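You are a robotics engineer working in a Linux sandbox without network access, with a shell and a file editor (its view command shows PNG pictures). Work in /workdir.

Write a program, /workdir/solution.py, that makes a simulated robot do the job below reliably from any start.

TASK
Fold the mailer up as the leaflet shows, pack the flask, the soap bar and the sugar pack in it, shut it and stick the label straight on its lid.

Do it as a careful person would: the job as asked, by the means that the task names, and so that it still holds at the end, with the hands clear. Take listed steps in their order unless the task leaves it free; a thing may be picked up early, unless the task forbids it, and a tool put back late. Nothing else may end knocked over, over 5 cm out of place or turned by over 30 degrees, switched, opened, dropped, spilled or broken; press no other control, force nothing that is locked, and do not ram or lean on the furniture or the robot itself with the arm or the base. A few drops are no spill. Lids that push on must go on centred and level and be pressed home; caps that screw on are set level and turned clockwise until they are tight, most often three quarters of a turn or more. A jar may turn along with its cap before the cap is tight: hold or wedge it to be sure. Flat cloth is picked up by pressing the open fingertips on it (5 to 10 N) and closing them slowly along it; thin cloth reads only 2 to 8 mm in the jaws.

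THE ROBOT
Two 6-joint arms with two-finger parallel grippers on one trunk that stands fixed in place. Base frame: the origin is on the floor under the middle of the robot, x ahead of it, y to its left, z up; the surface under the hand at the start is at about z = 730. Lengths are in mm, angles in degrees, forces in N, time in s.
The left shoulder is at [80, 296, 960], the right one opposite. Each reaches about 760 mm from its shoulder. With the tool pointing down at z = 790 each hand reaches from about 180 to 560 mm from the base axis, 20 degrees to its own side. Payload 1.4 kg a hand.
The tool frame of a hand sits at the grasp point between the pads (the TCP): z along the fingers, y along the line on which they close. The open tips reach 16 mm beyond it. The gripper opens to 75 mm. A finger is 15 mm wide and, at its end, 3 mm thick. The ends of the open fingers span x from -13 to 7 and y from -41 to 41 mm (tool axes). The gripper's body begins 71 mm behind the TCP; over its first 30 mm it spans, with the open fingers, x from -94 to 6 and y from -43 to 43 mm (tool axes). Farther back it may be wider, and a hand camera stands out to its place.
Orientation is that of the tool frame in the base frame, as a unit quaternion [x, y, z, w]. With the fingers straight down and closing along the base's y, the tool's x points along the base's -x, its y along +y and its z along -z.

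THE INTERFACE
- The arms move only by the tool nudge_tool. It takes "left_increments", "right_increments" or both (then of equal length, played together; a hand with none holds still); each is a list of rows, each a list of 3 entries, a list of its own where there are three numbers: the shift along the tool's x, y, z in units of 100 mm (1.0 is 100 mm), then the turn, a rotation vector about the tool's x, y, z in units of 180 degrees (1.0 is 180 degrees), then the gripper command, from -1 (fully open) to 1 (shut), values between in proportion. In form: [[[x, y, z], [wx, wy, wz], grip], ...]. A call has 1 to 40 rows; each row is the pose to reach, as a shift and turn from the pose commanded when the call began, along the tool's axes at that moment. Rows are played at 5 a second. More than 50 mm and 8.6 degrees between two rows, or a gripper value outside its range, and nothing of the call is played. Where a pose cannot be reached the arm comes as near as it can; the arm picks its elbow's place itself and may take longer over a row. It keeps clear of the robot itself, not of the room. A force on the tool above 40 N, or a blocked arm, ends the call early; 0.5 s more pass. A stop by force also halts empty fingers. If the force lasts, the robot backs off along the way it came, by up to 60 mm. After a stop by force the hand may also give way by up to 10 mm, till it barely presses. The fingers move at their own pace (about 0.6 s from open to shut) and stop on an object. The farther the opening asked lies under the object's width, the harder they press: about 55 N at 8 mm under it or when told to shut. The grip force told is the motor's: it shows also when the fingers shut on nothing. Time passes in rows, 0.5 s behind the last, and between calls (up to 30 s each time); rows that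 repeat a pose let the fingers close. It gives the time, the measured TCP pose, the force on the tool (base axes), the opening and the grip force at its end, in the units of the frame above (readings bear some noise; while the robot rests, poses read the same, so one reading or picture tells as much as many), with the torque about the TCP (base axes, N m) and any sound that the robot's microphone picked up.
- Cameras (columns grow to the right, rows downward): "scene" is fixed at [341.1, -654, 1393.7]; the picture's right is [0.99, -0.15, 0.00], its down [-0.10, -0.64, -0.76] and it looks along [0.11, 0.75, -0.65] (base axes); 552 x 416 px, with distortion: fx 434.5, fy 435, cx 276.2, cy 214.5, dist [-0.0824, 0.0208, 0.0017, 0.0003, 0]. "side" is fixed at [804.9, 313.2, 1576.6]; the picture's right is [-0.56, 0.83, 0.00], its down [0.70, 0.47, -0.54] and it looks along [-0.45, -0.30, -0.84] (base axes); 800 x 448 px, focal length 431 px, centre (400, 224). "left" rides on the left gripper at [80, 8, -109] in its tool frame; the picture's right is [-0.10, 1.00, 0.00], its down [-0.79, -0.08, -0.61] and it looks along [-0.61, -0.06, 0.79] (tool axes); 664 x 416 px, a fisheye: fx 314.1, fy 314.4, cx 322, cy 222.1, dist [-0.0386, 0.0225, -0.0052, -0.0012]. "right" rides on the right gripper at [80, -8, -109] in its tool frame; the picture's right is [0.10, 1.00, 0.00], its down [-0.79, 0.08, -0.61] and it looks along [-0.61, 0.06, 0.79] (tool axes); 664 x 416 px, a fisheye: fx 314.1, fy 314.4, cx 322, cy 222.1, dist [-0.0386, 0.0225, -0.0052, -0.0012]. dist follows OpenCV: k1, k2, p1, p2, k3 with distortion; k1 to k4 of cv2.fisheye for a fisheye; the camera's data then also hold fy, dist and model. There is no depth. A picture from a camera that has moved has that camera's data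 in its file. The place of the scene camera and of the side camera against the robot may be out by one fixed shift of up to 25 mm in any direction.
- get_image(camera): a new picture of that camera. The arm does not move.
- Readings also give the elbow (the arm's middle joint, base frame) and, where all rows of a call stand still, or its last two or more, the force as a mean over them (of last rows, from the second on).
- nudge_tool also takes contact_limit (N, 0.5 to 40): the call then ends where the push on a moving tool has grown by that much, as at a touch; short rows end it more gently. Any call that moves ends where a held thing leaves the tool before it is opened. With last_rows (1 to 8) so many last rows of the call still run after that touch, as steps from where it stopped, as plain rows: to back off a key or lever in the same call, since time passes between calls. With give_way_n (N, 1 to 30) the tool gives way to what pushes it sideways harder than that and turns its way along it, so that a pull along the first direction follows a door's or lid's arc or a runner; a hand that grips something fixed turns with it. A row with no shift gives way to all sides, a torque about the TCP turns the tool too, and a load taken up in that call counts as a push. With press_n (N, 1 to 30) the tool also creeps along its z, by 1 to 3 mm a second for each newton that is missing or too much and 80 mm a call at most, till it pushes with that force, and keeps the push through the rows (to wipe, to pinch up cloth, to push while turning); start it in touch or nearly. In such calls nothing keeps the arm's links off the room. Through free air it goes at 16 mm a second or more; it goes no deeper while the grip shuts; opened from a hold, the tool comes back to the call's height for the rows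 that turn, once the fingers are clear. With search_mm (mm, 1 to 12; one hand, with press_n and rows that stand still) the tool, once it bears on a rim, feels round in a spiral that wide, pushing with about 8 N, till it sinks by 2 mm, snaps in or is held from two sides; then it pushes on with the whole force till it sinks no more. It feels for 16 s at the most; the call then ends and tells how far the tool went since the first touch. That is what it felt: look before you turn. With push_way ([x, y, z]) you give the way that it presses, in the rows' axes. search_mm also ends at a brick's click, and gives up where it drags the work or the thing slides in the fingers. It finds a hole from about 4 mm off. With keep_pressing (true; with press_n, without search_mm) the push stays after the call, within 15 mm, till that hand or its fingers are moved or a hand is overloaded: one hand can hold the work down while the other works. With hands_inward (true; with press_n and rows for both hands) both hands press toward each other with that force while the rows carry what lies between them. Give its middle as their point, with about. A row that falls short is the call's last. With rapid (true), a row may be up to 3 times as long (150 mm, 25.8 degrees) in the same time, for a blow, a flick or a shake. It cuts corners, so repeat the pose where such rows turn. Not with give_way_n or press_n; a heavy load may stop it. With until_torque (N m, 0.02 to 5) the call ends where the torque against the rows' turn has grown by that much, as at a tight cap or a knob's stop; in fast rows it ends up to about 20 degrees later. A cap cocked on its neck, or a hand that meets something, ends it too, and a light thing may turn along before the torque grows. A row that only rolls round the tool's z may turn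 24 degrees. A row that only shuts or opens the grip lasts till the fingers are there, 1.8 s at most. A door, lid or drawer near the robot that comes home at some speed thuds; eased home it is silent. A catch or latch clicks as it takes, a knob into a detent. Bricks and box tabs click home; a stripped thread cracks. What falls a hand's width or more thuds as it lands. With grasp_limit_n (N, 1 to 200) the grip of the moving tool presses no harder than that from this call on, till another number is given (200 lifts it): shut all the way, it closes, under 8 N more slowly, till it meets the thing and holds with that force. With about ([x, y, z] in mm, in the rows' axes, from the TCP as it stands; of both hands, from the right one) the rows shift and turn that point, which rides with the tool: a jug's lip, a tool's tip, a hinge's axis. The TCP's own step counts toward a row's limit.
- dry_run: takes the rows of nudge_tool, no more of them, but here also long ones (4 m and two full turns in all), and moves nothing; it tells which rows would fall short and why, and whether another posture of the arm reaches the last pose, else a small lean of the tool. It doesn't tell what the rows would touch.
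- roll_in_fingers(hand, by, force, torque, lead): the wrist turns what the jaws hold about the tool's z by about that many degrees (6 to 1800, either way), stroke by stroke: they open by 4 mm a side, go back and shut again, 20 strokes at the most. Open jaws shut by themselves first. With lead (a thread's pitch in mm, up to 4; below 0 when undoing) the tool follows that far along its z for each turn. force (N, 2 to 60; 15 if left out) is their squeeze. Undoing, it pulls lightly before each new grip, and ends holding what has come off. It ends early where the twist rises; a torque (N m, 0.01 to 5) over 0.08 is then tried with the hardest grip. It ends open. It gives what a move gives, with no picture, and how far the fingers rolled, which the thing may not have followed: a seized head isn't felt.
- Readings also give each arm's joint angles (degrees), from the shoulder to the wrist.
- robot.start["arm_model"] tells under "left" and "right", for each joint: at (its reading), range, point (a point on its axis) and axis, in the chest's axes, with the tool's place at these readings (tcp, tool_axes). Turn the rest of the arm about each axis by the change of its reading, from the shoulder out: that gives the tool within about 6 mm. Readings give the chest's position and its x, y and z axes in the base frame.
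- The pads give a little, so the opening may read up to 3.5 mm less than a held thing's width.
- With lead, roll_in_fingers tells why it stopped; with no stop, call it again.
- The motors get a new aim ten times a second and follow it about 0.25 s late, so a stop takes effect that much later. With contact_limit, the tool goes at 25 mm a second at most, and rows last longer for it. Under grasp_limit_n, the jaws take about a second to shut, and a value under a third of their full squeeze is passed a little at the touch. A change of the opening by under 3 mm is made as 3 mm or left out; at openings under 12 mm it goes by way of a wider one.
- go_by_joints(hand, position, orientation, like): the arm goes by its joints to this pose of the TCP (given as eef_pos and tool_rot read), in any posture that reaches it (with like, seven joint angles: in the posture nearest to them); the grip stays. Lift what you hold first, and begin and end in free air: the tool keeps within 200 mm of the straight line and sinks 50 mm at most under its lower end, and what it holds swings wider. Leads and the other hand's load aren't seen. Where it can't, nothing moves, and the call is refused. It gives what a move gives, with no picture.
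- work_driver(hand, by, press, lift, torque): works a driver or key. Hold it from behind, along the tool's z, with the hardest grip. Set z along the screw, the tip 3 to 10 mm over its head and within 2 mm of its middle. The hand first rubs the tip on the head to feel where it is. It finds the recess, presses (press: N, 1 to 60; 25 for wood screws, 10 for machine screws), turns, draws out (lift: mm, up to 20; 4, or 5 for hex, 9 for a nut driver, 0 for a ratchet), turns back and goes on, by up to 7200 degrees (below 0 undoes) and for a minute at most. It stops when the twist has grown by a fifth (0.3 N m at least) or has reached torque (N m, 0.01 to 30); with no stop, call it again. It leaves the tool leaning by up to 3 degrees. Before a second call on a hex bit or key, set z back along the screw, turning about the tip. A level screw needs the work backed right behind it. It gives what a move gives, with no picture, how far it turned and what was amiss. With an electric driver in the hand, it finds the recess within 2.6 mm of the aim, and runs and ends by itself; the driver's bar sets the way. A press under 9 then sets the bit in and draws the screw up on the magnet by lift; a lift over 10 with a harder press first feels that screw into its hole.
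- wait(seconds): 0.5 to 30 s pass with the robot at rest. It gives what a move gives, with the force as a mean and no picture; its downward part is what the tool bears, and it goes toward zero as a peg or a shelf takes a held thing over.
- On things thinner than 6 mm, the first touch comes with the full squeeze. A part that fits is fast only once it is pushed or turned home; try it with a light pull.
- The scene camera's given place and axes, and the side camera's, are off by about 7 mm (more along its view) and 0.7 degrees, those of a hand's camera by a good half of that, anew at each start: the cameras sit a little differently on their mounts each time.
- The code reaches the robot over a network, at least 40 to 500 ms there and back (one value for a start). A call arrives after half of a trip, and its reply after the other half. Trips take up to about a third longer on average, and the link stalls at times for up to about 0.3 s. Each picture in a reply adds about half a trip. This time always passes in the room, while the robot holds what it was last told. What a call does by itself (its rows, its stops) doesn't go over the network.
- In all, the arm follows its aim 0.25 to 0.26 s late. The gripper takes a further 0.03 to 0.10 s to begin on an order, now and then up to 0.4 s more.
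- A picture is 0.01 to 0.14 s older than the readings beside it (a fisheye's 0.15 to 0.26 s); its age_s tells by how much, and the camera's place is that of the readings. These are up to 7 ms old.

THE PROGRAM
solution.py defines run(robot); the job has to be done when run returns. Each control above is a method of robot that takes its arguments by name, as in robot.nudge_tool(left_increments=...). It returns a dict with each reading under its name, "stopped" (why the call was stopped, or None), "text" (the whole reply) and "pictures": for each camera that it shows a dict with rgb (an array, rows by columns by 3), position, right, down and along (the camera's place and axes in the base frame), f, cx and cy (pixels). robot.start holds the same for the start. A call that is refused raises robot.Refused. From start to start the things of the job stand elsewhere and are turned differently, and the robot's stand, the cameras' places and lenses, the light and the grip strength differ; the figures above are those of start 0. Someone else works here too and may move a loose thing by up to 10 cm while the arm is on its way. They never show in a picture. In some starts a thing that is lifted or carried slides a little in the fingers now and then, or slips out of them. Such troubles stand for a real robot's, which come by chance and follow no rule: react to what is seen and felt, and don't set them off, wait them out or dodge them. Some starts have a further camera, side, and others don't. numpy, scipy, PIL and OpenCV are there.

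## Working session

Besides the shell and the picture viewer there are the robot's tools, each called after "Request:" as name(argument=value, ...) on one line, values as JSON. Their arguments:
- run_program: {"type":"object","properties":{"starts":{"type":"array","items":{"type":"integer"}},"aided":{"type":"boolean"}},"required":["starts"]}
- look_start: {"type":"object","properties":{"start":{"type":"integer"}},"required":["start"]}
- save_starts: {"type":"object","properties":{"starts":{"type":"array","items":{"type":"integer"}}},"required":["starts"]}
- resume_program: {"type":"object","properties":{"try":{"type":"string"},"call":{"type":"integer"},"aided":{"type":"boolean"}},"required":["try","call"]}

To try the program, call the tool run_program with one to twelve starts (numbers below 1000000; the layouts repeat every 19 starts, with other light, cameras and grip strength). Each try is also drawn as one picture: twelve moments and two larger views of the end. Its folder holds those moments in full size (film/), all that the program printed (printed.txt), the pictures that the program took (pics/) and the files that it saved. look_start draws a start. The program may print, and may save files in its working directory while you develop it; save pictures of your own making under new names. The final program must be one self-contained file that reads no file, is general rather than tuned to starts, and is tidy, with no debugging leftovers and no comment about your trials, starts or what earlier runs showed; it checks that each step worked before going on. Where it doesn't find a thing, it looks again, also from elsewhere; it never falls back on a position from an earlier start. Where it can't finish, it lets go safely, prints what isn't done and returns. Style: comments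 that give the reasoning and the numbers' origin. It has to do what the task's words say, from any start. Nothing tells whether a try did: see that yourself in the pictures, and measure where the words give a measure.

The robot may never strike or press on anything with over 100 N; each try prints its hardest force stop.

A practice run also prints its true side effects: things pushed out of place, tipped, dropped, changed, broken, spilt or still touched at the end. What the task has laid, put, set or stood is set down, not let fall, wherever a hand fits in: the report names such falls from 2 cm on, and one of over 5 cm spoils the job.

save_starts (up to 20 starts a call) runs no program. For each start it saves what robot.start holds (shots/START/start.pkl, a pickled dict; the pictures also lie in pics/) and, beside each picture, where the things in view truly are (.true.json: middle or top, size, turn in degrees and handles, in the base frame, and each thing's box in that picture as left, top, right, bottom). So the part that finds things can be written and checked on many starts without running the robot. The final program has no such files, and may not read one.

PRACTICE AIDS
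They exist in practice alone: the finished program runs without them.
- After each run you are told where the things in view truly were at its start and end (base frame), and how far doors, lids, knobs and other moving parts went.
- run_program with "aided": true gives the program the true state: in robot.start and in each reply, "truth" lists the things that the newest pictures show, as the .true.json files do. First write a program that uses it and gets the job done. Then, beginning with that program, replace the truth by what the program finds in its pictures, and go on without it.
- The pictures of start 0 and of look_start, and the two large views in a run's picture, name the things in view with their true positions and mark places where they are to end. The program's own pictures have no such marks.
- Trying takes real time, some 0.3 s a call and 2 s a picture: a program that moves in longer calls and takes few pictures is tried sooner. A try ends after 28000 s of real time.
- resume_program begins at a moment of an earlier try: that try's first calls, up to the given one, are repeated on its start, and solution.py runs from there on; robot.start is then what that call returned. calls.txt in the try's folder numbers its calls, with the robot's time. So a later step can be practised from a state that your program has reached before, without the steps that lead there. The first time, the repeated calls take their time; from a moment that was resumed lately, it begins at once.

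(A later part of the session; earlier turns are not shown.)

Request:
run_program(starts=[303], aided=true)

```text
start 303: the program crashed; ended at 67 s after 20 calls; force stops 0; side effects: none; picture: runs/106_start303/film.png
truly, at the start (base frame, mm): mailer middle [319.0, 78.0, 731.0], turned -95.0 degrees; flask middle [308.0, 396.0, 740.0], turned -51.0 degrees; mailer inside top [323.0, 77.0, 733.0], turned -95.0 degrees; soap bar middle [447.0, 454.0, 740.0], turned -7.0 degrees; sugar pack middle [563.0, 371.0, 740.0], turned 5.0 degrees; label middle [403.0, -198.0, 805.0], turned -64.0 degrees; mailer right front ear middle [219.0, -40.0, 731.0], turned to -0.0 degrees (shut 90.0, open 0.0); mailer right outer wall middle [307.0, -57.0, 731.0], turned to -0.0 degrees (shut 90.0, open 0.0); mailer left inner wall middle [336.0, 281.0, 731.0], turned to 0.0 degrees (shut 90.0, open 0.0); mailer left wall top middle [334.0, 247.0, 731.0], turned to 0.0 degrees (shut 90.0, open 0.0); mailer left front ear middle [241.0, 211.0, 731.0], turned to -0.0 degrees (shut 90.0, open 0.0); mailer right wall top middle [304.0, -91.0, 731.0], turned to 0.0 degrees (shut 90.0, open 0.0); mailer front wall middle [229.0, 86.0, 731.0], turned to 0.0 degrees (shut 90.0, open 0.0); mailer left outer wall middle [331.0, 212.0, 731.0], turned to -0.0 degrees (shut 90.0, open 0.0); mailer right inner wall middle [301.0, -126.0, 731.0], turned to 0.0 degrees (shut 90.0, open 0.0); mailer right back ear middle [397.0, -56.0, 731.0], turned to 0.0 degrees (shut 90.0, open 0.0)
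truly, at the end (base frame, mm): mailer middle [319.0, 78.0, 731.0], turned -95.0 degrees; flask middle [308.0, 396.0, 740.0], turned -51.0 degrees; mailer inside top [323.0, 77.0, 733.0], turned -95.0 degrees; soap bar middle [447.0, 454.0, 740.0], turned -7.0 degrees; sugar pack middle [563.0, 371.0, 740.0], turned 5.0 degrees; label middle [403.0, -198.0, 805.0], turned -64.0 degrees; mailer left inner wall middle [336.0, 281.0, 731.0], turned to 0.0 degrees (shut 90.0, open 0.0); mailer left wall top middle [334.0, 247.0, 731.0], turned to 0.0 degrees (shut 90.0, open 0.0); mailer left outer wall middle [331.0, 212.0, 731.0], turned to -0.0 degrees (shut 90.0, open 0.0); mailer left front ear middle [241.0, 211.0, 731.0], turned to -0.0 degrees (shut 90.0, open 0.0); mailer left back ear middle [419.0, 196.0, 731.0], turned to 0.0 degrees (shut 90.0, open 0.0); mailer left lid wing middle [508.0, 177.0, 731.0], turned to 0.0 degrees (shut 90.0, open 0.0); label feeder middle [456.0, -171.0, 767.0], turned -64.0 degrees; mailer right inner wall middle [301.0, -126.0, 731.0], turned to 0.0 degrees (shut 90.0, open 0.0); red hose coupling middle [50.0, -499.0, 737.0], turned 90.0 degrees; mailer front wall middle [229.0, 86.0, 731.0], turned to 0.0 degrees (shut 90.0, open 0.0)
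truly, parts that move: mailer right front ear turns from 90 (shut) to 0 (open) degrees: -0 at the start, -0 to -0 on the way, -0 at the end; mailer right outer wall turns from 90 (shut) to 0 (open) degrees: -0 at the start, -0 to -0 on the way, -0 at the end; mailer left inner wall turns from 90 (shut) to 0 (open) degrees: 0 at the start, 0 to 0 on the way, 0 at the end; mailer left wall top turns from 90 (shut) to 0 (open) degrees: 0 at the start, 0 to 0 on the way, 0 at the end; mailer left front ear turns from 90 (shut) to 0 (open) degrees: -0 at the start, -0 to -0 on the way, -0 at the end; mailer right wall top turns from 90 (shut) to 0 (open) degrees: 0 at the start, 0 to 0 on the way, 0 at the end; mailer front wall turns from 90 (shut) to 0 (open) degrees: 0 at the start, 0 to 0 on the way, 0 at the end; mailer left outer wall turns from 90 (shut) to 0 (open) degrees: -0 at the start, -0 to -0 on the way, -0 at the end
by 0
by 40
by 90
by 150
[0, 0, -60] every row is in reach
[-60, 0, -50] every row is in reach
[-60, 0, 0] every row is in reach
[0, -150, 0] every row is in reach
[-60, -100, 100] every row is in reach
Traceback (most recent call last):
  File "solution.py", line 2758, in run
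    raise RuntimeError('probe only')
RuntimeError: probe only
```

```bash
cd /workdir && cp old/final_104.py solution.py
```

```text
(no output)
```

```bash
cd /workdir && python3 - <<'E'
L=[l.split() for l in open('runs/104_start303/calls.txt')]
for lo,hi in ((1027,1049),(1065,1087),(1103,1127),(1143,1152)):
    print(' '.join(f"{L[k][0]}{L[k][3][0]}:{float(L[k][1])-float(L[k-1][1]):.1f}" for k in range(lo-1,hi)))
E
cat /tmp/sl.py | head -20; grep -l "meet the robot" runs/09*/log.txt runs/10*/log.txt; grep -h "ODD.*reach" runs/10[0-3]*/log.txt | cut -c1-140 | head; grep -c "ODD.*reach" runs/10[0-3]*/log.txt | awk -F: '$2>0'
```

```text
1027g:0.3 1028n:1.4 1029n:1.9 1030n:2.0 1031n:2.5 1032n:2.2 1033n:2.8 1034n:1.0 1035n:0.9 1036n:1.0 1037g:1.0 1038w:1.3 1039n:2.4 1040n:2.7 1041n:2.7 1042n:2.0 1043n:1.4 1044n:1.4 1045n:1.4 1046n:2.0 1047n:3.4 1048n:4.2 1049g:0.3
1065g:0.5 1066n:1.4 1067n:1.9 1068n:2.0 1069n:2.6 1070n:2.2 1071n:2.8 1072n:1.0 1073n:1.1 1074n:1.0 1075g:1.0 1076w:1.3 1077n:2.4 1078n:2.5 1079n:2.8 1080n:2.0 1081n:1.4 1082n:1.3 1083n:1.4 1084n:2.0 1085n:3.7 1086n:4.2 1087g:0.3
1103g:0.3 1104n:1.3 1105n:2.1 1106n:1.9 1107n:2.5 1108n:2.2 1109n:2.8 1110n:0.9 1111n:1.0 1112n:1.0 1113w:1.5 1114w:1.6 1115n:2.2 1116n:2.5 1117n:2.8 1118n:2.0 1119n:1.4 1120n:1.4 1121n:1.3 1122n:2.0 1123g:1.0 1124w:1.3 1125n:3.5 1126n:4.3 1127g:0.2
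1143g:0.2 1144n:1.4 1145n:2.0 1146n:2.0 1147n:2.5 1148n:2.3 1149n:9.6 1150g:0.2 1151n:1.6 1152n:2.2
import sys,re
for l in open(f'/workdir/runs/{sys.argv[1]}/log.txt'):
    l=l.rstrip(); l=re.sub(r' (lbe|rbe|bw|llw|rlw|lfe|rfe|liw|riw|lwt|rwt|low|row)=[-\d.]+','',l); l=re.sub(r'\s+',' ',l); l=re.sub(r'(\d)\.\d?(?=[ \],]|$)',r'\1',l).replace(', 731','').replace('[ ','[').replace(' ]',']')
    print(l[:170])
runs/096_start56/log.txt
[277] ODD ['right hand out of reach, approached as far as the arm can: row 4 (row ']
[582] ODD ['left hand out of reach, approached as far as the arm can: row 4 (row 4']
[583] ODD ['left hand out of reach, approached as far as the arm can: row 2 (row 2']
[584] ODD ['left hand out of reach, approached as far as the arm can: row 1 (row 1']
[585] ODD ['left hand out of reach, approached as far as the arm can: row 1 (row 1']
[608] ODD ['left hand out of reach, approached as far as the arm can: row 4 (row 4']
[609] ODD ['left hand out of reach, approached as far as the arm can: row 2 (row 2']
[610] ODD ['left hand out of reach, approached as far as the arm can: row 1 (row 1']
[611] ODD ['left hand out of reach, approached as far as the arm can: row 1 (row 1']
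[618] ODD ['left hand out of reach, approached as far as the arm can: row 4 (row 4']
runs/101_start101/log.txt:72
runs/101_start102/log.txt:3
runs/101_start103/log.txt:3
runs/101_start108/log.txt:3
runs/101_start114/log.txt:16
runs/101_start47/log.txt:10
runs/101_start96/log.txt:16
runs/103_start117/log.txt:1
```

```bash
cd /workdir && export OMP_NUM_THREADS=1 && cat > /tmp/g303c.py <<'E'
exec(open('/tmp/g303.py').read().split("def q_of")[0])
def data(k):
    j=json.load(open(P[k][:-3]+'json')); j['rgb']=cv2.imread(P[k])[...,::-1]; name=P[k].split('_')[-1][:-4]
    if name in HANDS:
        a=b.arms[name]; T=Picture(name,j).given@inv(a.lens); q=a.inverse(T)
        for _ in range(4): q=q+wrap(a.inverse(T)-a.inverse(a.read_pose(q)))
        a.way=np.sign(q-a.q); a.q=a.goal=a.told=q
    R.get_image=staticmethod(lambda camera:dict(pictures={camera:j}))
    return name
def parked(h):
    a=b.arms[h]; a.q=a.goal=a.told=a.solve(pose([310,380 if h=='left' else -380,970],DOWN))
parked('right'); data(8); data(7)
s,M=find_blank(b.picture('scene')); b.tracker.put(M); print(s,M[:3,3],b.first_look(data(10)))
good={h:0 for h in HANDS}
for k in [k for k in P if 10<k<40]:
    h=data(k); parked(other(h)); n=b.glance(h) if good[h]>2 else b.first_look(h); good[h]+=1; print(k,h,n,end='; ')
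print(b.tracker.M[:3,3],arm.errors[:6])
pickle.dump((b.tracker.x,b.tracker.P,b.gains),open('/tmp/cal303.pkl','wb'))
E
python3 /tmp/g303c.py; cat > /tmp/g303d.py <<'E'
exec(open('/tmp/g303c.py').read().split("parked('right')")[0])
x,PP,b.gains=pickle.load(open('/tmp/cal303.pkl','rb')); b.tracker.adopt(x,PP); parked('right')
b.tracker.fix({**side_angles('left',ROLLED),**side_angles('right',ROLLED),'front':89,'back':89}); b.tracker.put(pose([340,60,730],rot('z',-92)))
for k in (1049,1061,1017,1150):
    k=min(j for j in P if j>=k); print(k,b.glance(data(k),moved=15,changed={'lid':0},spread=2),b.tracker.M[:3,3],yaw(b.tracker.M),b.tracker.angles['lid'])
data(1150); e=arm.q; data(1027); s=arm.solve(pose(-10*UP)@arm.true_pose(arm.q,0))
b.things['label']=Block(pose([403,-198,805],rot('z',-64)),BOUNDS['label'])
grip=(1,33); Tf=pose(-50*UP)@arm.true_pose(s,0)@inv(b.grip(*grip)); print(Tf[:3,3],yaw(Tf))
b.things['flask']=Block(Tf,BOUNDS['flask']); arm.load=apply(inv(b.grip(*grip)),b.things['flask'].skin()); arm.opening=0
arm.q=arm.goal=arm.told=s; arm.adrift=False
E=pose(b.tracker.M[:3,:3]@[0,-5,85])@b.berth('flask',*grip); print(arm.solve(E),e)
def rooms(q):
    read,true=placed(arm,q,0); hand=read[:,3]<=30
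    return np.array([((read[:,::2]-STAND).max(1)-read[:,3]-14).min(),distance(read[hand],read[-UPPER_ARM:])-16,(true[:,2]-true[:,3]).min()-738,(b.things['flask'].distance(true[:,:3])-true[:,3]).min()-8,(b.card().query(true[:,:3])[0]-true[:,3]).min()-12])
r0=route
def route(arm,s,e,free):
    st=r0(arm,s,e,free)
    for q in st: print(q,arm.read_pose(q)[:3,3],rooms(q))
    pickle.dump(st,open('/tmp/route.pkl','wb'))
    return st
b.follow=lambda *a,**k:print(len(a[1]),'rows')
b.travel('left',arm.true_pose(e,0))
E
python3 /tmp/g303d.py
```

```text
0.8101795 [326.  76. 730.] 289
12 left 367; 14 left 311; 16 left 287; 18 left 248; 20 left 264; 22 left 238; 24 left 170; 27 right 381; 29 right 211; 31 right 321; 33 right 292; 35 right 251; 37 right 188; 39 right 54; [314.  80. 730.] [ 0.2  0.   0.2  3.4  1.4 -1.6]
1049 150 [362.5 101.2 730. ] -94.60156164297385 2.000000000473835
1061 129 [362.4 100.8 730. ] -94.34607262340218 0.7006069262631691
1018 149 [362.8 102.2 730. ] -93.91288432601563 -0.47827022108431033
1150 144 [363.  101.3 730. ] -94.18833896183591 -0.3894965073671359
[329.3 448.2 751.5] -17.183755598702543
[ 39.3  10.6 129.6   8.2 107.1  32.4] [ 39.7  11.7 128.7   9.  106.8  33.2]
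[-39.2   9.8 140.4   6.3  62.1 -50.1] [328.6 457.2 809.1] [ 13.7  44.   43.1  22.  163.1]
[-25.9  -0.4 160.8 -17.2  69.9 -39. ] [318.7 391.2 800.4] [ -0.1  44.   26.4  16.8 117.7]
[-12.1   6.  164.  -29.3  83.9 -15.1] [324.3 350.4 778.7] [-0.3 44.   6.9 35.1 85. ]
[-22.9  -6.  138.4  21.2  64.1  -0.9] [340.6 340.5 881.8] [ 17.9  44.  102.3  98.4  75.6]
[26.6 14.6 91.  65.7 89.1 47.3] [353.  114.  965.4] [ 17.9  44.  179.9 275.7  17.5]
[ 38.6   5.3 121.6  24.3 101.7  40.6] [347.9  77.1 895.1] [ 17.9  44.  121.9 278.7  13.5]
[ 39.7  11.7 128.7   9.  106.8  33.2] [357.9  85.1 842.4] [ 17.9  44.   76.2 279.    3.6]
43 rows
```

```bash
cd /workdir && python3 - <<'E'
import pickle
st=pickle.load(open('/tmp/route.pkl','rb'))
s=open('/tmp/probe.py').read()
a=s.index("    for by in (0,40,90,150):\n        print('by'")
s=s[:a]+f'''    stops=np.array({[q.tolist() for q in st]})
    b.travel('left',arm.true_pose(stops[0],0),44)
    def ray(qs):
        A=arm.read_pose(arm.told); rows=[]
        for q in qs:
            t=untwist(inv(A)@arm.read_pose(q)); rows.append([(t[:3]/100).tolist(),(t[3:]/180).tolist(),-0.2])
        return robot.dry_run(left_increments=rows)['text']
    out=[]
    qs=np.vstack([np.linspace(a,c,8)[1:] for a,c in zip(stops,stops[1:5])]); t=ray(qs); print(t[:500]); out.append((qs,t))
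    rng=np.random.default_rng(1)
    for k in range(150):
        mid=stops[0]+[rng.uniform(0,60),-20,0,20,0,0]
        e=np.r_[mid[0],rng.uniform(-35,10),173,rng.uniform(-70,50),rng.uniform(40,140),rng.uniform(-100,100)]
        qs=np.vstack([np.linspace(arm.told,mid,5)[1:],np.linspace(mid,e,25)[1:]]); out.append((qs,ray(qs)))
    import pickle; pickle.dump(out,open('elbow.pkl','wb'))
    raise RuntimeError('probe only')
'''
open('/workdir/solution.py','w').write(s)
E
python3 /tmp/pc.py b 700 104_start303 520 616 727 830 908 524
```

```text
(no output)
```

Request:
run_program(starts=[303], aided=true)

```text
start 303: the program crashed; ended at 56 s after 158 calls; force stops 0; side effects: none; picture: runs/107_start303/film.png
truly, at the start (base frame, mm): mailer middle [319.0, 78.0, 731.0], turned -95.0 degrees; flask middle [308.0, 396.0, 740.0], turned -51.0 degrees; mailer inside top [323.0, 77.0, 733.0], turned -95.0 degrees; soap bar middle [447.0, 454.0, 740.0], turned -7.0 degrees; sugar pack middle [563.0, 371.0, 740.0], turned 5.0 degrees; label middle [403.0, -198.0, 805.0], turned -64.0 degrees; mailer right front ear middle [219.0, -40.0, 731.0], turned to -0.0 degrees (shut 90.0, open 0.0); mailer right outer wall middle [307.0, -57.0, 731.0], turned to -0.0 degrees (shut 90.0, open 0.0); mailer left inner wall middle [336.0, 281.0, 731.0], turned to 0.0 degrees (shut 90.0, open 0.0); mailer left wall top middle [334.0, 247.0, 731.0], turned to 0.0 degrees (shut 90.0, open 0.0); mailer left front ear middle [241.0, 211.0, 731.0], turned to -0.0 degrees (shut 90.0, open 0.0); mailer right wall top middle [304.0, -91.0, 731.0], turned to 0.0 degrees (shut 90.0, open 0.0); mailer front wall middle [229.0, 86.0, 731.0], turned to 0.0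 degrees (shut 90.0, open 0.0); mailer left outer wall middle [331.0, 212.0, 731.0], turned to -0.0 degrees (shut 90.0, open 0.0); mailer right inner wall middle [301.0, -126.0, 731.0], turned to 0.0 degrees (shut 90.0, open 0.0); mailer right back ear middle [397.0, -56.0, 731.0], turned to 0.0 degrees (shut 90.0, open 0.0)
truly, at the end (base frame, mm): mailer middle [319.0, 78.0, 731.0], turned -95.0 degrees; flask middle [308.0, 396.0, 740.0], turned -51.0 degrees; mailer inside top [323.0, 77.0, 733.0], turned -95.0 degrees; soap bar middle [447.0, 454.0, 740.0], turned -7.0 degrees; sugar pack middle [563.0, 371.0, 740.0], turned 5.0 degrees; label middle [403.0, -198.0, 805.0], turned -64.0 degrees; mailer left inner wall middle [336.0, 281.0, 731.0], turned to 0.0 degrees (shut 90.0, open 0.0); mailer left wall top middle [334.0, 247.0, 731.0], turned to 0.0 degrees (shut 90.0, open 0.0); mailer left outer wall middle [331.0, 212.0, 731.0], turned to -0.0 degrees (shut 90.0, open 0.0); mailer left front ear middle [241.0, 211.0, 731.0], turned to -0.0 degrees (shut 90.0, open 0.0); mailer left back ear middle [419.0, 196.0, 731.0], turned to 0.0 degrees (shut 90.0, open 0.0); mailer left lid wing middle [508.0, 177.0, 731.0], turned to 0.0 degrees (shut 90.0, open 0.0); label feeder middle [456.0, -171.0, 767.0], turned -64.0 degrees; mailer right inner wall middle [301.0, -126.0, 731.0], turned to 0.0 degrees (shut 90.0, open 0.0); red hose coupling middle [50.0, -499.0, 737.0], turned 90.0 degrees; mailer right wall top middle [304.0, -91.0, 731.0], turned to 0.0 degrees (shut 90.0, open 0.0)
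truly, parts that move: mailer right front ear turns from 90 (shut) to 0 (open) degrees: -0 at the start, -0 to -0 on the way, -0 at the end; mailer right outer wall turns from 90 (shut) to 0 (open) degrees: -0 at the start, -0 to -0 on the way, -0 at the end; mailer left inner wall turns from 90 (shut) to 0 (open) degrees: 0 at the start, 0 to 0 on the way, 0 at the end; mailer left wall top turns from 90 (shut) to 0 (open) degrees: 0 at the start, 0 to 0 on the way, 0 at the end; mailer left front ear turns from 90 (shut) to 0 (open) degrees: -0 at the start, -0 to -0 on the way, -0 at the end; mailer right wall top turns from 90 (shut) to 0 (open) degrees: 0 at the start, 0 to 0 on the way, 0 at the end; mailer front wall turns from 90 (shut) to 0 (open) degrees: 0 at the start, 0 to 0 on the way, 0 at the end; mailer left outer wall turns from 90 (shut) to 0 (open) degrees: -0 at the start, -0 to -0 on the way, -0 at the end
every row is in reach
Traceback (most recent call last):
  File "solution.py", line 2761, in run
    raise RuntimeError('probe only')
RuntimeError: probe only
```

```bash
cd /workdir && cp old/final_104.py solution.py
```

```text
(no output)
```

View /workdir/v/b.png

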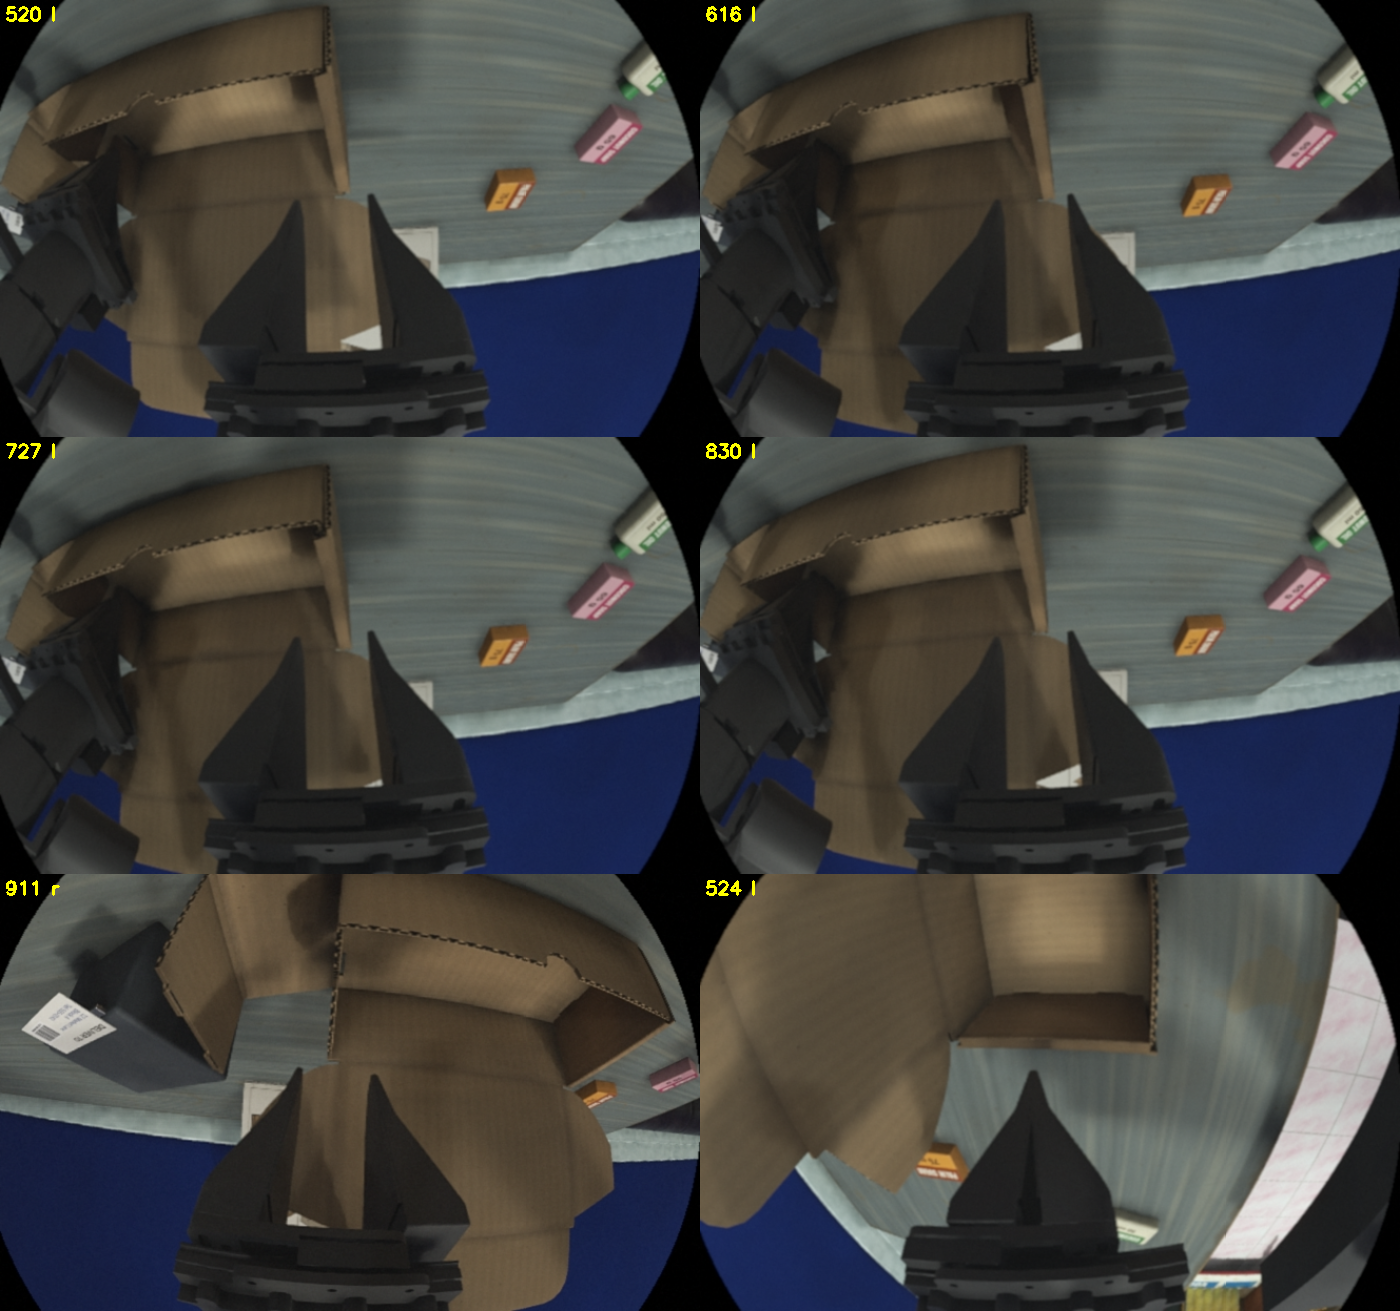

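```bash
cd /workdir && export OMP_NUM_THREADS=1 && cat > /tmp/g303e.py <<'E'
exec(open('/tmp/g303.py').read().split("if __name__")[0])
out=pickle.load(open('/workdir/runs/107_start303/elbow.pkl','rb')); res=[]; free=[]
import collections; why=collections.Counter()
for qs,t in out:
    m=re.search(r'row (\d+)',t)
    if not m: free.append(min(min(rooms(q,44)[0],rooms(q,44)[2]) for q in qs)); continue
    k=int(m[1])-1; r=rooms(qs[k],44); w=re.sub(r'[\d.]+','N',t)[:130]; why[w]+=1
    res.append((min(r[0],r[2]),qs[k],r,list(why).index(w)))
print(len(res),len(free),np.percentile([r[0] for r in res],[0,25,50,75,90,100]),np.percentile(free,[0,25,50]) if free else '')
for w in why.items(): print(w)
res.sort(key=lambda r:-r[0])
for r in res[:14]: print(*r[:2],*r[2],r[3])
E
python3 /tmp/g303e.py; python3 - <<'E'
import pickle,glob,re,collections
c=collections.Counter()
for d in ('096_start56','101_start101','101_start114'):
  for f in glob.glob(f'/workdir/runs/{d}/log*.pkl'):
    for n,kw,r,ex in pickle.load(open(f,'rb')):
        for l in r['text'].split('\n'):
            if 'out of reach' in l: c[d,re.sub(r'[\d.]+','N',l)[55:260]]+=1
for k,v in c.most_common(12): print(v,k)
E
```

```text
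78 73 [-61.5 -39.1 -18.6 -13.4  -8.2  -4. ] [-34.3  -7.7   6.8]
("left hand would fall short: row N, N, N, N (row N: the arm would meet the robot's body; short by N mm and N degrees; no clear post", 1)
("left hand would fall short: row N, N, N, N, N, N, N (row N: the arm would meet the robot's body; short by N mm and N degrees; no c", 5)
("left hand would fall short: row N, N, N, N, N, N, N, N, N, N, N, N, N, N (row N: the arm would meet the robot's body; short by N m", 12)
("left hand would fall short: row N, N, N, N, N, N, N, N, N, N, N, N, N, N, N (row N: the arm would meet the robot's body; short by ", 5)
("left hand would fall short: row N, N, N (row N: the arm would meet the robot's body; short by N mm and N degrees; no clear posture", 5)
("left hand would fall short: row N, N, N, N, N, N, N, N, N, N, N, N, N, N, N, N, N (row N: the arm would meet the robot's body; sho", 4)
("left hand would fall short: row N, N, N, N, N, N, N, N, N, N, N, N, N, N, N, N (row N: the arm would meet the robot's body; short ", 3)
("left hand would fall short: row N, N, N, N, N, N, N, N, N, N, N (row N: the arm would meet the robot's body; short by N mm and N d", 5)
("left hand would fall short: row N, N, N, N, N, N, N, N (row N: the arm would meet the robot's body; short by N mm and N degrees; n", 3)
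("left hand would fall short: row N, N, N, N, N, N, N, N, N, N, N, N (row N: the arm would meet the robot's body; short by N mm and ", 4)
("left hand would fall short: row N, N, N, N, N, N, N, N, N, N, N, N, N, N, N, N, N, N (row N: the arm would meet the robot's body; ", 2)
("left hand would fall short: row N, N, N, N, N, N, N, N, N, N, N, N, N (row N: the arm would meet the robot's body; short by N mm a", 11)
("left hand would fall short: row N, N (row N: the arm would meet the robot's body; short by N mm and N degrees; no clear posture re", 2)
("left hand would fall short: row N, N, N, N, N, N, N, N, N, N (row N: the arm would meet the robot's body; short by N mm and N degr", 7)
("left hand would fall short: row N, N, N, N, N, N (row N: the arm would meet the robot's body; short by N mm and N degrees; no clea", 3)
("left hand would fall short: row N, N, N, N, N (row N: the arm would meet the robot's body; short by N mm and N degrees; no clear p", 2)
("left hand would fall short: row N (row N: the arm would meet the robot's body; short by N mm and N degrees; no clear posture reach", 2)
("left hand would fall short: row N, N, N, N, N, N, N, N, N (row N: the arm would meet the robot's body; short by N mm and N degrees", 2)
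-4.0 [-25.6  -5.2 156.7  20.4  94.2 -60.4] -4.0 [160. 379. 845.   0.] 44.0 11
-4.5 [ -4.7   6.9 170.3 -11.6 118.6 -85.6] -4.5 [202. 312. 908.  42.] 42.4 4
-4.9 [  7.9 -18.4 163.5  23.4  83.7 -64.3] -4.9 [159. 299. 847.   0.] 32.9 8
-5.6 [  8.6  -7.  159.4  29.3 104.  -76.6] -5.6 [158. 350. 862.   0.] 44.0 7
-5.7 [ 19.6  -6.1 156.7  28.   95.8 -47.8] -5.7 [158. 282. 853.   0.] 44.0 11
-6.0 [-21.3  -4.8 155.3   7.8  64.5 -46.7] -6.0 [174. 423. 859.  16.] 44.0 2
-7.3 [ 17.4  -4.8 149.9  32.9  56.9 -16.4] -5.7 [158. 174. 892.   0.] -7.3 10
-7.8 [  6.3  -9.3 155.3  32.6  83.6 -27.1] -7.8 [156. 256. 867.   0.] 6.7 2
-8.4 [-34.3  -4.5 154.   29.2  89.4 -31.5] -8.4 [156. 447. 856.   0.] 25.7 3
-8.8 [-30.2 -11.6 155.3  31.4  71.3 -18.9] -6.7 [ 89. 354. 909.  16.] -8.8 2
-8.8 [-22.5  -8.3 154.   33.5  86.4 -47.1] -8.8 [155. 336. 866.   0.] 44.0 3
-9.1 [-26.6  -1.1 155.3  22.1  91.7 -68.4] -9.1 [132. 477. 907.  16.] 44.0 2
-9.4 [ 17.6 -15.5 159.4  23.   53.  -59.8] -9.4 [155. 216. 866.   0.] 44.0 7
-10.4 [  9.2 -19.1 160.8  29.8  92.8 -56.2] -10.4 [154. 306. 862.   0.] 37.4 13
71 ('101_start101', "n: row N (row N: the arm would meet the robot's body; short by N mm and N degrees)")
16 ('101_start114', "n: row N (row N: the arm would meet the robot's body; short by N mm and N degrees)")
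6 ('096_start56', "an: row N (row N: the arm would meet the robot's body; short by N mm and N degrees)")
1 ('101_start101', "an: row N (row N: the arm would meet the robot's body; short by N mm and N degrees)")
```

```bash
cd /workdir && export OMP_NUM_THREADS=1 && cat > /tmp/e108.py <<'E'
import sys; sys.path.insert(0,'/workdir/tools')
from ed import *
put('bot','def route(','class Bot:','''def route(arm, start, end, free):
    """Stops in joint space with free legs between them: straight, or over the top, or else
    where two trees of random steps meet that grow from both ends."""
    def moved(q, shift, turn=(0, 0, 0)):
        return arm.solve(pose(shift) @ arm.true_pose(q, 0) @ twist([0, 0, 0, *turn]))

    def shortened(stops):
        """Without the stops that are not needed."""
        if len(stops) < 3:
            return stops
        furthest = next(k for k in range(len(stops) - 1, 0, -1) if k == 1 or free(stops[0], stops[k]))
        return stops[:1] + shortened(stops[furthest:])

    # The first joint swings the hand out in an arc; a stop in the middle of the straight line keeps it in.
    middle = arm.solve(between(arm.true_pose(start, 0), arm.true_pose(end, 0), 0.5))
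    over = [[moved(q, by * UP) for q in via] for vias in (([start], [end], [start, end]), ([start, middle, end],))
            for by in (40, 90, 150) for via in vias]
    for ways in [[]] + over:
        stops = [start, *ways, end]
        if all(arm.leeway(q) > 0 for q in ways) and all(map(free, stops, stops[1:])):
            return stops
    trees = [[start]], [[end]]
    for k in range(1200):
        mine, theirs = trees[k % 2], trees[1 - k % 2]
        path = mine[CHANCE.integers(len(mine))]
        q = moved(path[-1], CHANCE.normal(25 * UP, 50), CHANCE.normal(0, 12, 3))
        if arm.leeway(q) > 0 and free(path[-1], q, k / 200):        # the longer the search, the less room will do
            mine.append(path + [q])
            rest = min(theirs, key=lambda one: span(one[-1], q))
            if free(q, rest[-1], k / 200):
                return shortened((mine[-1] + rest[::-1])[::-1 if k % 2 else 1])
    raise Failure(f'the {arm.hand} hand finds no free way')


''')
sub('bot','''

class Stopped(Failure):''','''CHANCE = np.random.default_rng(0)   # shared by all searches for a way, so that a second attempt takes another one


class Stopped(Failure):''')
E
python3 /tmp/e108.py; sed -n 1,14p src/bot.py; cat $(sed 's/\S\+/src\/&.py/g' src/ORDER) > /tmp/cur.py; sed -i 's#/workdir/old/final_104.py#/tmp/cur.py#' /tmp/g303.py; python3 /tmp/g303d.py
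python3 - <<'E'
import glob,re
for d in sorted(glob.glob('/workdir/runs/104_*')):
    L=[l.split() for l in open(d+'/calls.txt')]
    s=''.join({'nudge_tool':'.','get_image':'p','wait':'w'}.get(l[3],'J') for l in L)
    print(d[-3:],[(m.start(),len(m.group())) for m in re.finditer(r'\.{14,}',s)][:-2])
E
```

```text
# ---------------------------------------------------------------- moving

UP = np.array([0, 0, 1.0])
PRESS = -12.5 * UP      # N; with the card's friction of 0.35 it holds the blank against the creases' 3 N
LEVERS = (8, 8, 7, 5, 4, 2.5)       # about how far the hand moves (mm) for a degree of each joint
CHANCE = np.random.default_rng(0)   # shared by all searches for a way, so that a second attempt takes another one


class Stopped(Failure):
    """The robot ended a move early."""


1049 150 [362.5 101.2 730. ] -94.60156164297385 2.000000000473835
1061 129 [362.4 100.8 730. ] -94.34607262340218 0.7006069262631691
1018 149 [362.8 102.2 730. ] -93.91288432601563 -0.47827022108431033
1150 144 [363.  101.3 730. ] -94.18833896183591 -0.3894965073671359
[329.3 448.2 751.5] -17.183755598702543
[ 39.3  10.6 129.6   8.2 107.1  32.4] [ 39.7  11.7 128.7   9.  106.8  33.2]
[-39.2   9.8 140.4   6.3  62.1 -50.1] [328.6 457.2 809.1] [ 13.7  44.   43.1  22.  163.1]
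[-39.2   2.8 136.3  17.3  62.1 -50. ] [328.8 457.3 849.5] [ 13.9  44.   83.1  62.  171.6]
[  4.  -11.7 146.5   9.1  85.3  -3.9] [346.7 269.5 868.5] [ 17.9  44.   99.7 140.4  35.4]
[ 39.7   6.7 123.9  18.8 106.8  33.2] [358.1  85.  882.7] [ 17.9  44.  116.2 279.    4.9]
[ 39.7  11.7 128.7   9.  106.8  33.2] [357.9  85.1 842.4] [ 17.9  44.   76.2 279.    3.6]
26 rows
300 [(491, 26), (545, 25)]
301 [(462, 24), (511, 28)]
302 [(418, 20), (449, 22)]
303 [(464, 55), (551, 64), (662, 64), (771, 58), (874, 30), (934, 25)]
304 [(448, 26), (504, 28), (577, 25)]
305 [(426, 27), (484, 28)]
306 [(479, 19), (520, 28), (590, 22)]
307 [(555, 23), (600, 28)]
308 [(409, 32), (463, 28), (499, 20)]
309 [(548, 37), (613, 24)]
310 [(499, 31), (561, 27), (594, 23)]
311 [(445, 26), (499, 26)]
```

```bash
cd /workdir && export OMP_NUM_THREADS=1 && cat > exp/all2.py <<'E'
RESCUE = False
CAP = 2450
def experiment(d): whole(d)
_run = run
def run(robot):
    _run(robot)
    raise SystemExit(1)     # a logging build must never stand as the delivered program
E
python3 tools/build.py all2; tools/mocks.sh 18 12; N=4 tools/mocksum.sh 18 12
```

```text
== 18 mock ok, calls 922, 106 s slides 0
[382] site 379 88 -95 c1.2
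== 12 mock ok, calls 831, 84 s slides 0
[334] site 383 -1 -87 c1.2
```

Request:
run_program(starts=[303,312,313,314,315,316,317,318,322,341,320,321], aided=true)

```text
start 303: the program crashed; ended at 2451 s after 965 calls; force stops 0; side effects: po box lid is still touched; picture: runs/108_start303/film.png
truly, at the start (base frame, mm): mailer middle [319.0, 78.0, 731.0], turned -95.0 degrees; flask middle [308.0, 396.0, 740.0], turned -51.0 degrees; mailer inside top [323.0, 77.0, 733.0], turned -95.0 degrees; soap bar middle [447.0, 454.0, 740.0], turned -7.0 degrees; sugar pack middle [563.0, 371.0, 740.0], turned 5.0 degrees; label middle [403.0, -198.0, 805.0], turned -64.0 degrees; mailer right front ear middle [219.0, -40.0, 731.0], turned to -0.0 degrees (shut 90.0, open 0.0); mailer right outer wall middle [307.0, -57.0, 731.0], turned to -0.0 degrees (shut 90.0, open 0.0); mailer left inner wall middle [336.0, 281.0, 731.0], turned to 0.0 degrees (shut 90.0, open 0.0); mailer left wall top middle [334.0, 247.0, 731.0], turned to 0.0 degrees (shut 90.0, open 0.0); mailer left front ear middle [241.0, 211.0, 731.0], turned to -0.0 degrees (shut 90.0, open 0.0); mailer right wall top middle [304.0, -91.0, 731.0], turned to 0.0 degrees (shut 90.0, open 0.0); mailer front wall middle [229.0, 86.0, 731.0], turned to 0.0 degrees (shut 90.0, open 0.0); mailer left outer wall middle [331.0, 212.0, 731.0], turned to -0.0 degrees (shut 90.0, open 0.0); mailer right inner wall middle [301.0, -126.0, 731.0], turned to 0.0 degrees (shut 90.0, open 0.0); mailer right back ear middle [397.0, -56.0, 731.0], turned to 0.0 degrees (shut 90.0, open 0.0)
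truly, at the end (base frame, mm): mailer middle [348.0, 66.0, 731.0], turned -93.0 degrees; flask middle [355.0, 69.0, 743.0], turned -3.0 degrees; mailer inside top [352.0, 66.0, 733.0], turned -93.0 degrees; soap bar middle [358.0, 23.0, 743.0], turned -3.0 degrees; sugar pack middle [356.0, 115.0, 743.0], turned -3.0 degrees; label middle [403.0, -198.0, 805.0], turned -64.0 degrees; mailer tuck flap middle [292.0, 69.0, 765.0], turned to 89.9 degrees (shut 90.0, open 0.0); mailer front wall middle [289.0, 70.0, 763.0], turned to 89.3 degrees (shut 90.0, open 0.0); mailer lid middle [348.0, 66.0, 794.0], turned to 89.8 degrees (shut 90.0, open 0.0); mailer left lid wing middle [353.0, 155.0, 770.0], turned to 97.3 degrees (shut 90.0, open 0.0); mailer left wall top middle [354.0, 166.0, 795.0], turned to 81.3 degrees (shut 90.0, open 0.0); mailer left front ear middle [321.0, 168.0, 762.0], turned to 89.5 degrees (shut 90.0, open 0.0); mailer right lid wing middle [343.0, -23.0, 770.0], turned to 95.2 degrees (shut 90.0, open 0.0); mailer right wall top middle [343.0, -34.0, 795.0], turned to 80.1 degrees (shut 90.0, open 0.0); mailer right front ear middle [310.0, -32.0, 762.0], turned to 89.5 degrees (shut 90.0, open 0.0); mailer left inner wall middle [353.0, 163.0, 765.0], turned to 98.0 degrees (shut 90.0, open 0.0)
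truly, parts that move: mailer right front ear turns from 90 (shut) to 0 (open) degrees: -0 at the start, -10 to 172 on the way, 89.5 at the end; mailer right outer wall turns from 90 (shut) to 0 (open) degrees: -0 at the start, -0 to 90.4 on the way, 89.6 at the end; mailer left inner wall turns from 90 (shut) to 0 (open) degrees: 0 at the start, 0 to 117.8 on the way, 98 at the end; mailer left wall top turns from 90 (shut) to 0 (open) degrees: 0 at the start, -3 to 101 on the way, 81.3 at the end; mailer left front ear turns from 90 (shut) to 0 (open) degrees: -0 at the start, -10 to 172 on the way, 89.5 at the end; mailer right wall top turns from 90 (shut) to 0 (open) degrees: 0 at the start, -2.9 to 95 on the way, 80.1 at the end; mailer front wall turns from 90 (shut) to 0 (open) degrees: 0 at the start, 0 to 141.1 on the way, 89.3 at the end; mailer left outer wall turns from 90 (shut) to 0 (open) degrees: -0 at the start, -0.1 to 90.4 on the way, 89.6 at the end

start 312: the program crashed; ended at 2452 s after 904 calls; force stops 1, the hardest at 40 N; side effects: po label is still touched; picture: runs/108_start312/film.png
truly, at the start (base frame, mm): mailer middle [236.0, -50.0, 731.0], turned -100.0 degrees; flask middle [293.0, 355.0, 740.0], turned 125.0 degrees; mailer inside top [240.0, -51.0, 733.0], turned -100.0 degrees; soap bar middle [430.0, 192.0, 740.0], turned -173.0 degrees; sugar pack middle [452.0, 344.0, 740.0], turned 125.0 degrees; label middle [375.0, -287.0, 805.0], turned -125.0 degrees; mailer back wall middle [326.0, -66.0, 731.0], turned to -0.0 degrees (shut 90.0, open 0.0); mailer lid middle [413.0, -82.0, 731.0], turned to -0.0 degrees (shut 90.0, open 0.0); mailer right back ear middle [302.0, -190.0, 731.0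], turned to 0.0 degrees (shut 90.0, open 0.0); mailer left back ear middle [346.0, 58.0, 731.0], turned to 0.0 degrees (shut 90.0, open 0.0); mailer right lid wing middle [393.0, -196.0, 731.0], turned to 0.0 degrees (shut 90.0, open 0.0); mailer left lid wing middle [434.0, 31.0, 731.0], turned to 0.0 degrees (shut 90.0, open 0.0); mailer right outer wall middle [212.0, -183.0, 731.0], turned to -0.0 degrees (shut 90.0, open 0.0); mailer left outer wall middle [260.0, 83.0, 731.0], turned to -0.0 degrees (shut 90.0, open 0.0); mailer left inner wall middle [272.0, 151.0, 731.0], turned to 0.0 degrees (shut 90.0, open 0.0); mailer tuck flap middle [497.0, -97.0, 731.0], turned to -0.0 degrees (shut 90.0, open 0.0)
truly, at the end (base frame, mm): mailer middle [377.0, 31.0, 731.0], turned -90.0 degrees; flask middle [386.0, 27.0, 743.0], turned -179.0 degrees; mailer inside top [381.0, 31.0, 733.0], turned -90.0 degrees; soap bar middle [387.0, -18.0, 743.0], turned -179.0 degrees; label middle [379.0, 17.0, 794.0], turned -91.0 degrees; mailer lid middle [377.0, 31.0, 792.0], turned to 91.5 degrees (shut 90.0, open 0.0); mailer back wall middle [435.0, 31.0, 763.0], turned to 90.8 degrees (shut 90.0, open 0.0); mailer right wall top middle [377.0, -69.0, 795.0], turned to 80.7 degrees (shut 90.0, open 0.0); mailer right lid wing middle [377.0, -58.0, 769.0], turned to 96.6 degrees (shut 90.0, open 0.0); mailer right inner wall middle [377.0, -65.0, 765.0], turned to 98.5 degrees (shut 90.0, open 0.0); mailer right back ear middle [409.0, -69.0, 761.0], turned to 89.5 degrees (shut 90.0, open 0.0); mailer right outer wall middle [377.0, -72.0, 763.0], turned to 89.6 degrees (shut 90.0, open 0.0); mailer tuck flap middle [320.0, 31.0, 762.0], turned to 88.1 degrees (shut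 90.0, open 0.0); mailer front wall middle [317.0, 31.0, 763.0], turned to 89.4 degrees (shut 90.0, open 0.0); mailer right front ear middle [344.0, -69.0, 762.0], turned to 89.5 degrees (shut 90.0, open 0.0); mailer left lid wing middle [378.0, 120.0, 769.0], turned to 97.4 degrees (shut 90.0, open 0.0)
truly, parts that move: mailer back wall turns from 90 (shut) to 0 (open) degrees: -0 at the start, -0.2 to 91.2 on the way, 90.8 at the end; mailer lid turns from 90 (shut) to 0 (open) degrees: -0 at the start, -1.4 to 91.5 on the way, 91.5 at the end; mailer right back ear turns from 90 (shut) to 0 (open) degrees: 0 at the start, 0 to 171.8 on the way, 89.5 at the end; mailer left back ear turns from 90 (shut) to 0 (open) degrees: 0 at the start, 0 to 161.9 on the way, 89.5 at the end; mailer right lid wing turns from 90 (shut) to 0 (open) degrees: 0 at the start, 0 to 161.4 on the way, 96.6 at the end; mailer left lid wing turns from 90 (shut) to 0 (open) degrees: 0 at the start, -1.6 to 163.1 on the way, 97.4 at the end; mailer right outer wall turns from 90 (shut) to 0 (open) degrees: -0 at the start, -0.1 to 90 on the way, 89.6 at the end; mailer left outer wall turns from 90 (shut) to 0 (open) degrees: -0 at the start, -0.1 to 90.4 on the way, 89.6 at the end

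start 313: the program crashed; ended at 2283 s after 938 calls; force stops 0; side effects: none; picture: runs/108_start313/film.png
truly, at the start (base frame, mm): mailer middle [243.0, 152.0, 731.0], turned -82.0 degrees; flask middle [220.0, 512.0, 740.0], turned 95.0 degrees; mailer inside top [247.0, 153.0, 733.0], turned -82.0 degrees; soap bar middle [499.0, 383.0, 740.0], turned 90.0 degrees; sugar pack middle [399.0, 474.0, 740.0], turned -50.0 degrees; label middle [378.0, -180.0, 805.0], turned -91.0 degrees; mailer right outer wall middle [261.0, 18.0, 731.0], turned to -0.0 degrees (shut 90.0, open 0.0); mailer left inner wall middle [217.0, 355.0, 731.0], turned to 0.0 degrees (shut 90.0, open 0.0); mailer right wall top middle [266.0, -16.0, 731.0], turned to 0.0 degrees (shut 90.0, open 0.0); mailer left wall top middle [221.0, 321.0, 731.0], turned to 0.0 degrees (shut 90.0, open 0.0); mailer right inner wall middle [270.0, -50.0, 731.0], turned to 0.0 degrees (shut 90.0, open 0.0); mailer left outer wall middle [226.0, 286.0, 731.0], turned to -0.0 degrees (shut 90.0, open 0.0); mailer right back ear middle [348.0, 39.0, 731.0], turned to 0.0 degrees (shut 90.0, open 0.0); mailer left back ear middle [315.0, 289.0, 731.0], turned to 0.0 degrees (shut 90.0, open 0.0); mailer right front ear middle [172.0, 16.0, 731.0], turned to -0.0 degrees (shut 90.0, open 0.0); mailer left front ear middle [139.0, 266.0, 731.0], turned to -0.0 degrees (shut 90.0, open 0.0)
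truly, at the end (base frame, mm): mailer middle [369.0, 48.0, 731.0], turned -85.0 degrees; flask middle [378.0, 53.0, 743.0], turned 4.0 degrees; mailer inside top [373.0, 49.0, 733.0], turned -85.0 degrees; soap bar middle [389.0, 4.0, 743.0], turned 6.0 degrees; sugar pack middle [378.0, 100.0, 743.0], turned 4.0 degrees; label middle [368.0, 32.0, 794.0], turned -86.0 degrees; mailer left wall top middle [361.0, 148.0, 795.0], turned to 81.2 degrees (shut 90.0, open 0.0); label feeder middle [438.0, -180.0, 767.0], turned -91.0 degrees; mailer left outer wall middle [361.0, 151.0, 763.0], turned to 89.6 degrees (shut 90.0, open 0.0); mailer left front ear middle [328.0, 145.0, 762.0], turned to 89.5 degrees (shut 90.0, open 0.0); mailer left inner wall middle [361.0, 144.0, 765.0], turned to 98.1 degrees (shut 90.0, open 0.0); mailer left lid wing middle [363.0, 138.0, 769.0], turned to 94.9 degrees (shut 90.0, open 0.0); mailer left back ear middle [393.0, 151.0, 761.0], turned to 89.5 degrees (shut 90.0, open 0.0); mailer right wall top middle [378.0, -52.0, 795.0], turned to 80.5 degrees (shut 90.0, open 0.0); mailer lid middle [370.0, 48.0, 792.0], turned to 91.3 degrees (shut 90.0, open 0.0); mailer right front ear middle [345.0, -54.0, 762.0], turned to 89.5 degrees (shut 90.0, open 0.0)
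truly, parts that move: mailer right outer wall turns from 90 (shut) to 0 (open) degrees: -0 at the start, -0.1 to 89.9 on the way, 89.6 at the end; mailer left inner wall turns from 90 (shut) to 0 (open) degrees: 0 at the start, 0 to 118.1 on the way, 98.1 at the end; mailer right wall top turns from 90 (shut) to 0 (open) degrees: 0 at the start, -3 to 97.8 on the way, 80.5 at the end; mailer left wall top turns from 90 (shut) to 0 (open) degrees: 0 at the start, -2.9 to 98.4 on the way, 81.2 at the end; mailer right inner wall turns from 90 (shut) to 0 (open) degrees: 0 at the start, 0 to 119.7 on the way, 98.8 at the end; mailer left outer wall turns from 90 (shut) to 0 (open) degrees: -0 at the start, -0 to 90.4 on the way, 89.6 at the end; mailer right back ear turns from 90 (shut) to 0 (open) degrees: 0 at the start, 0 to 170.5 on the way, 89.5 at the end; mailer left back ear turns from 90 (shut) to 0 (open) degrees: 0 at the start, 0 to 163 on the way, 89.5 at the end

start 314: the program crashed; ended at 2178 s after 866 calls; force stops 0; side effects: none; picture: runs/108_start314/film.png
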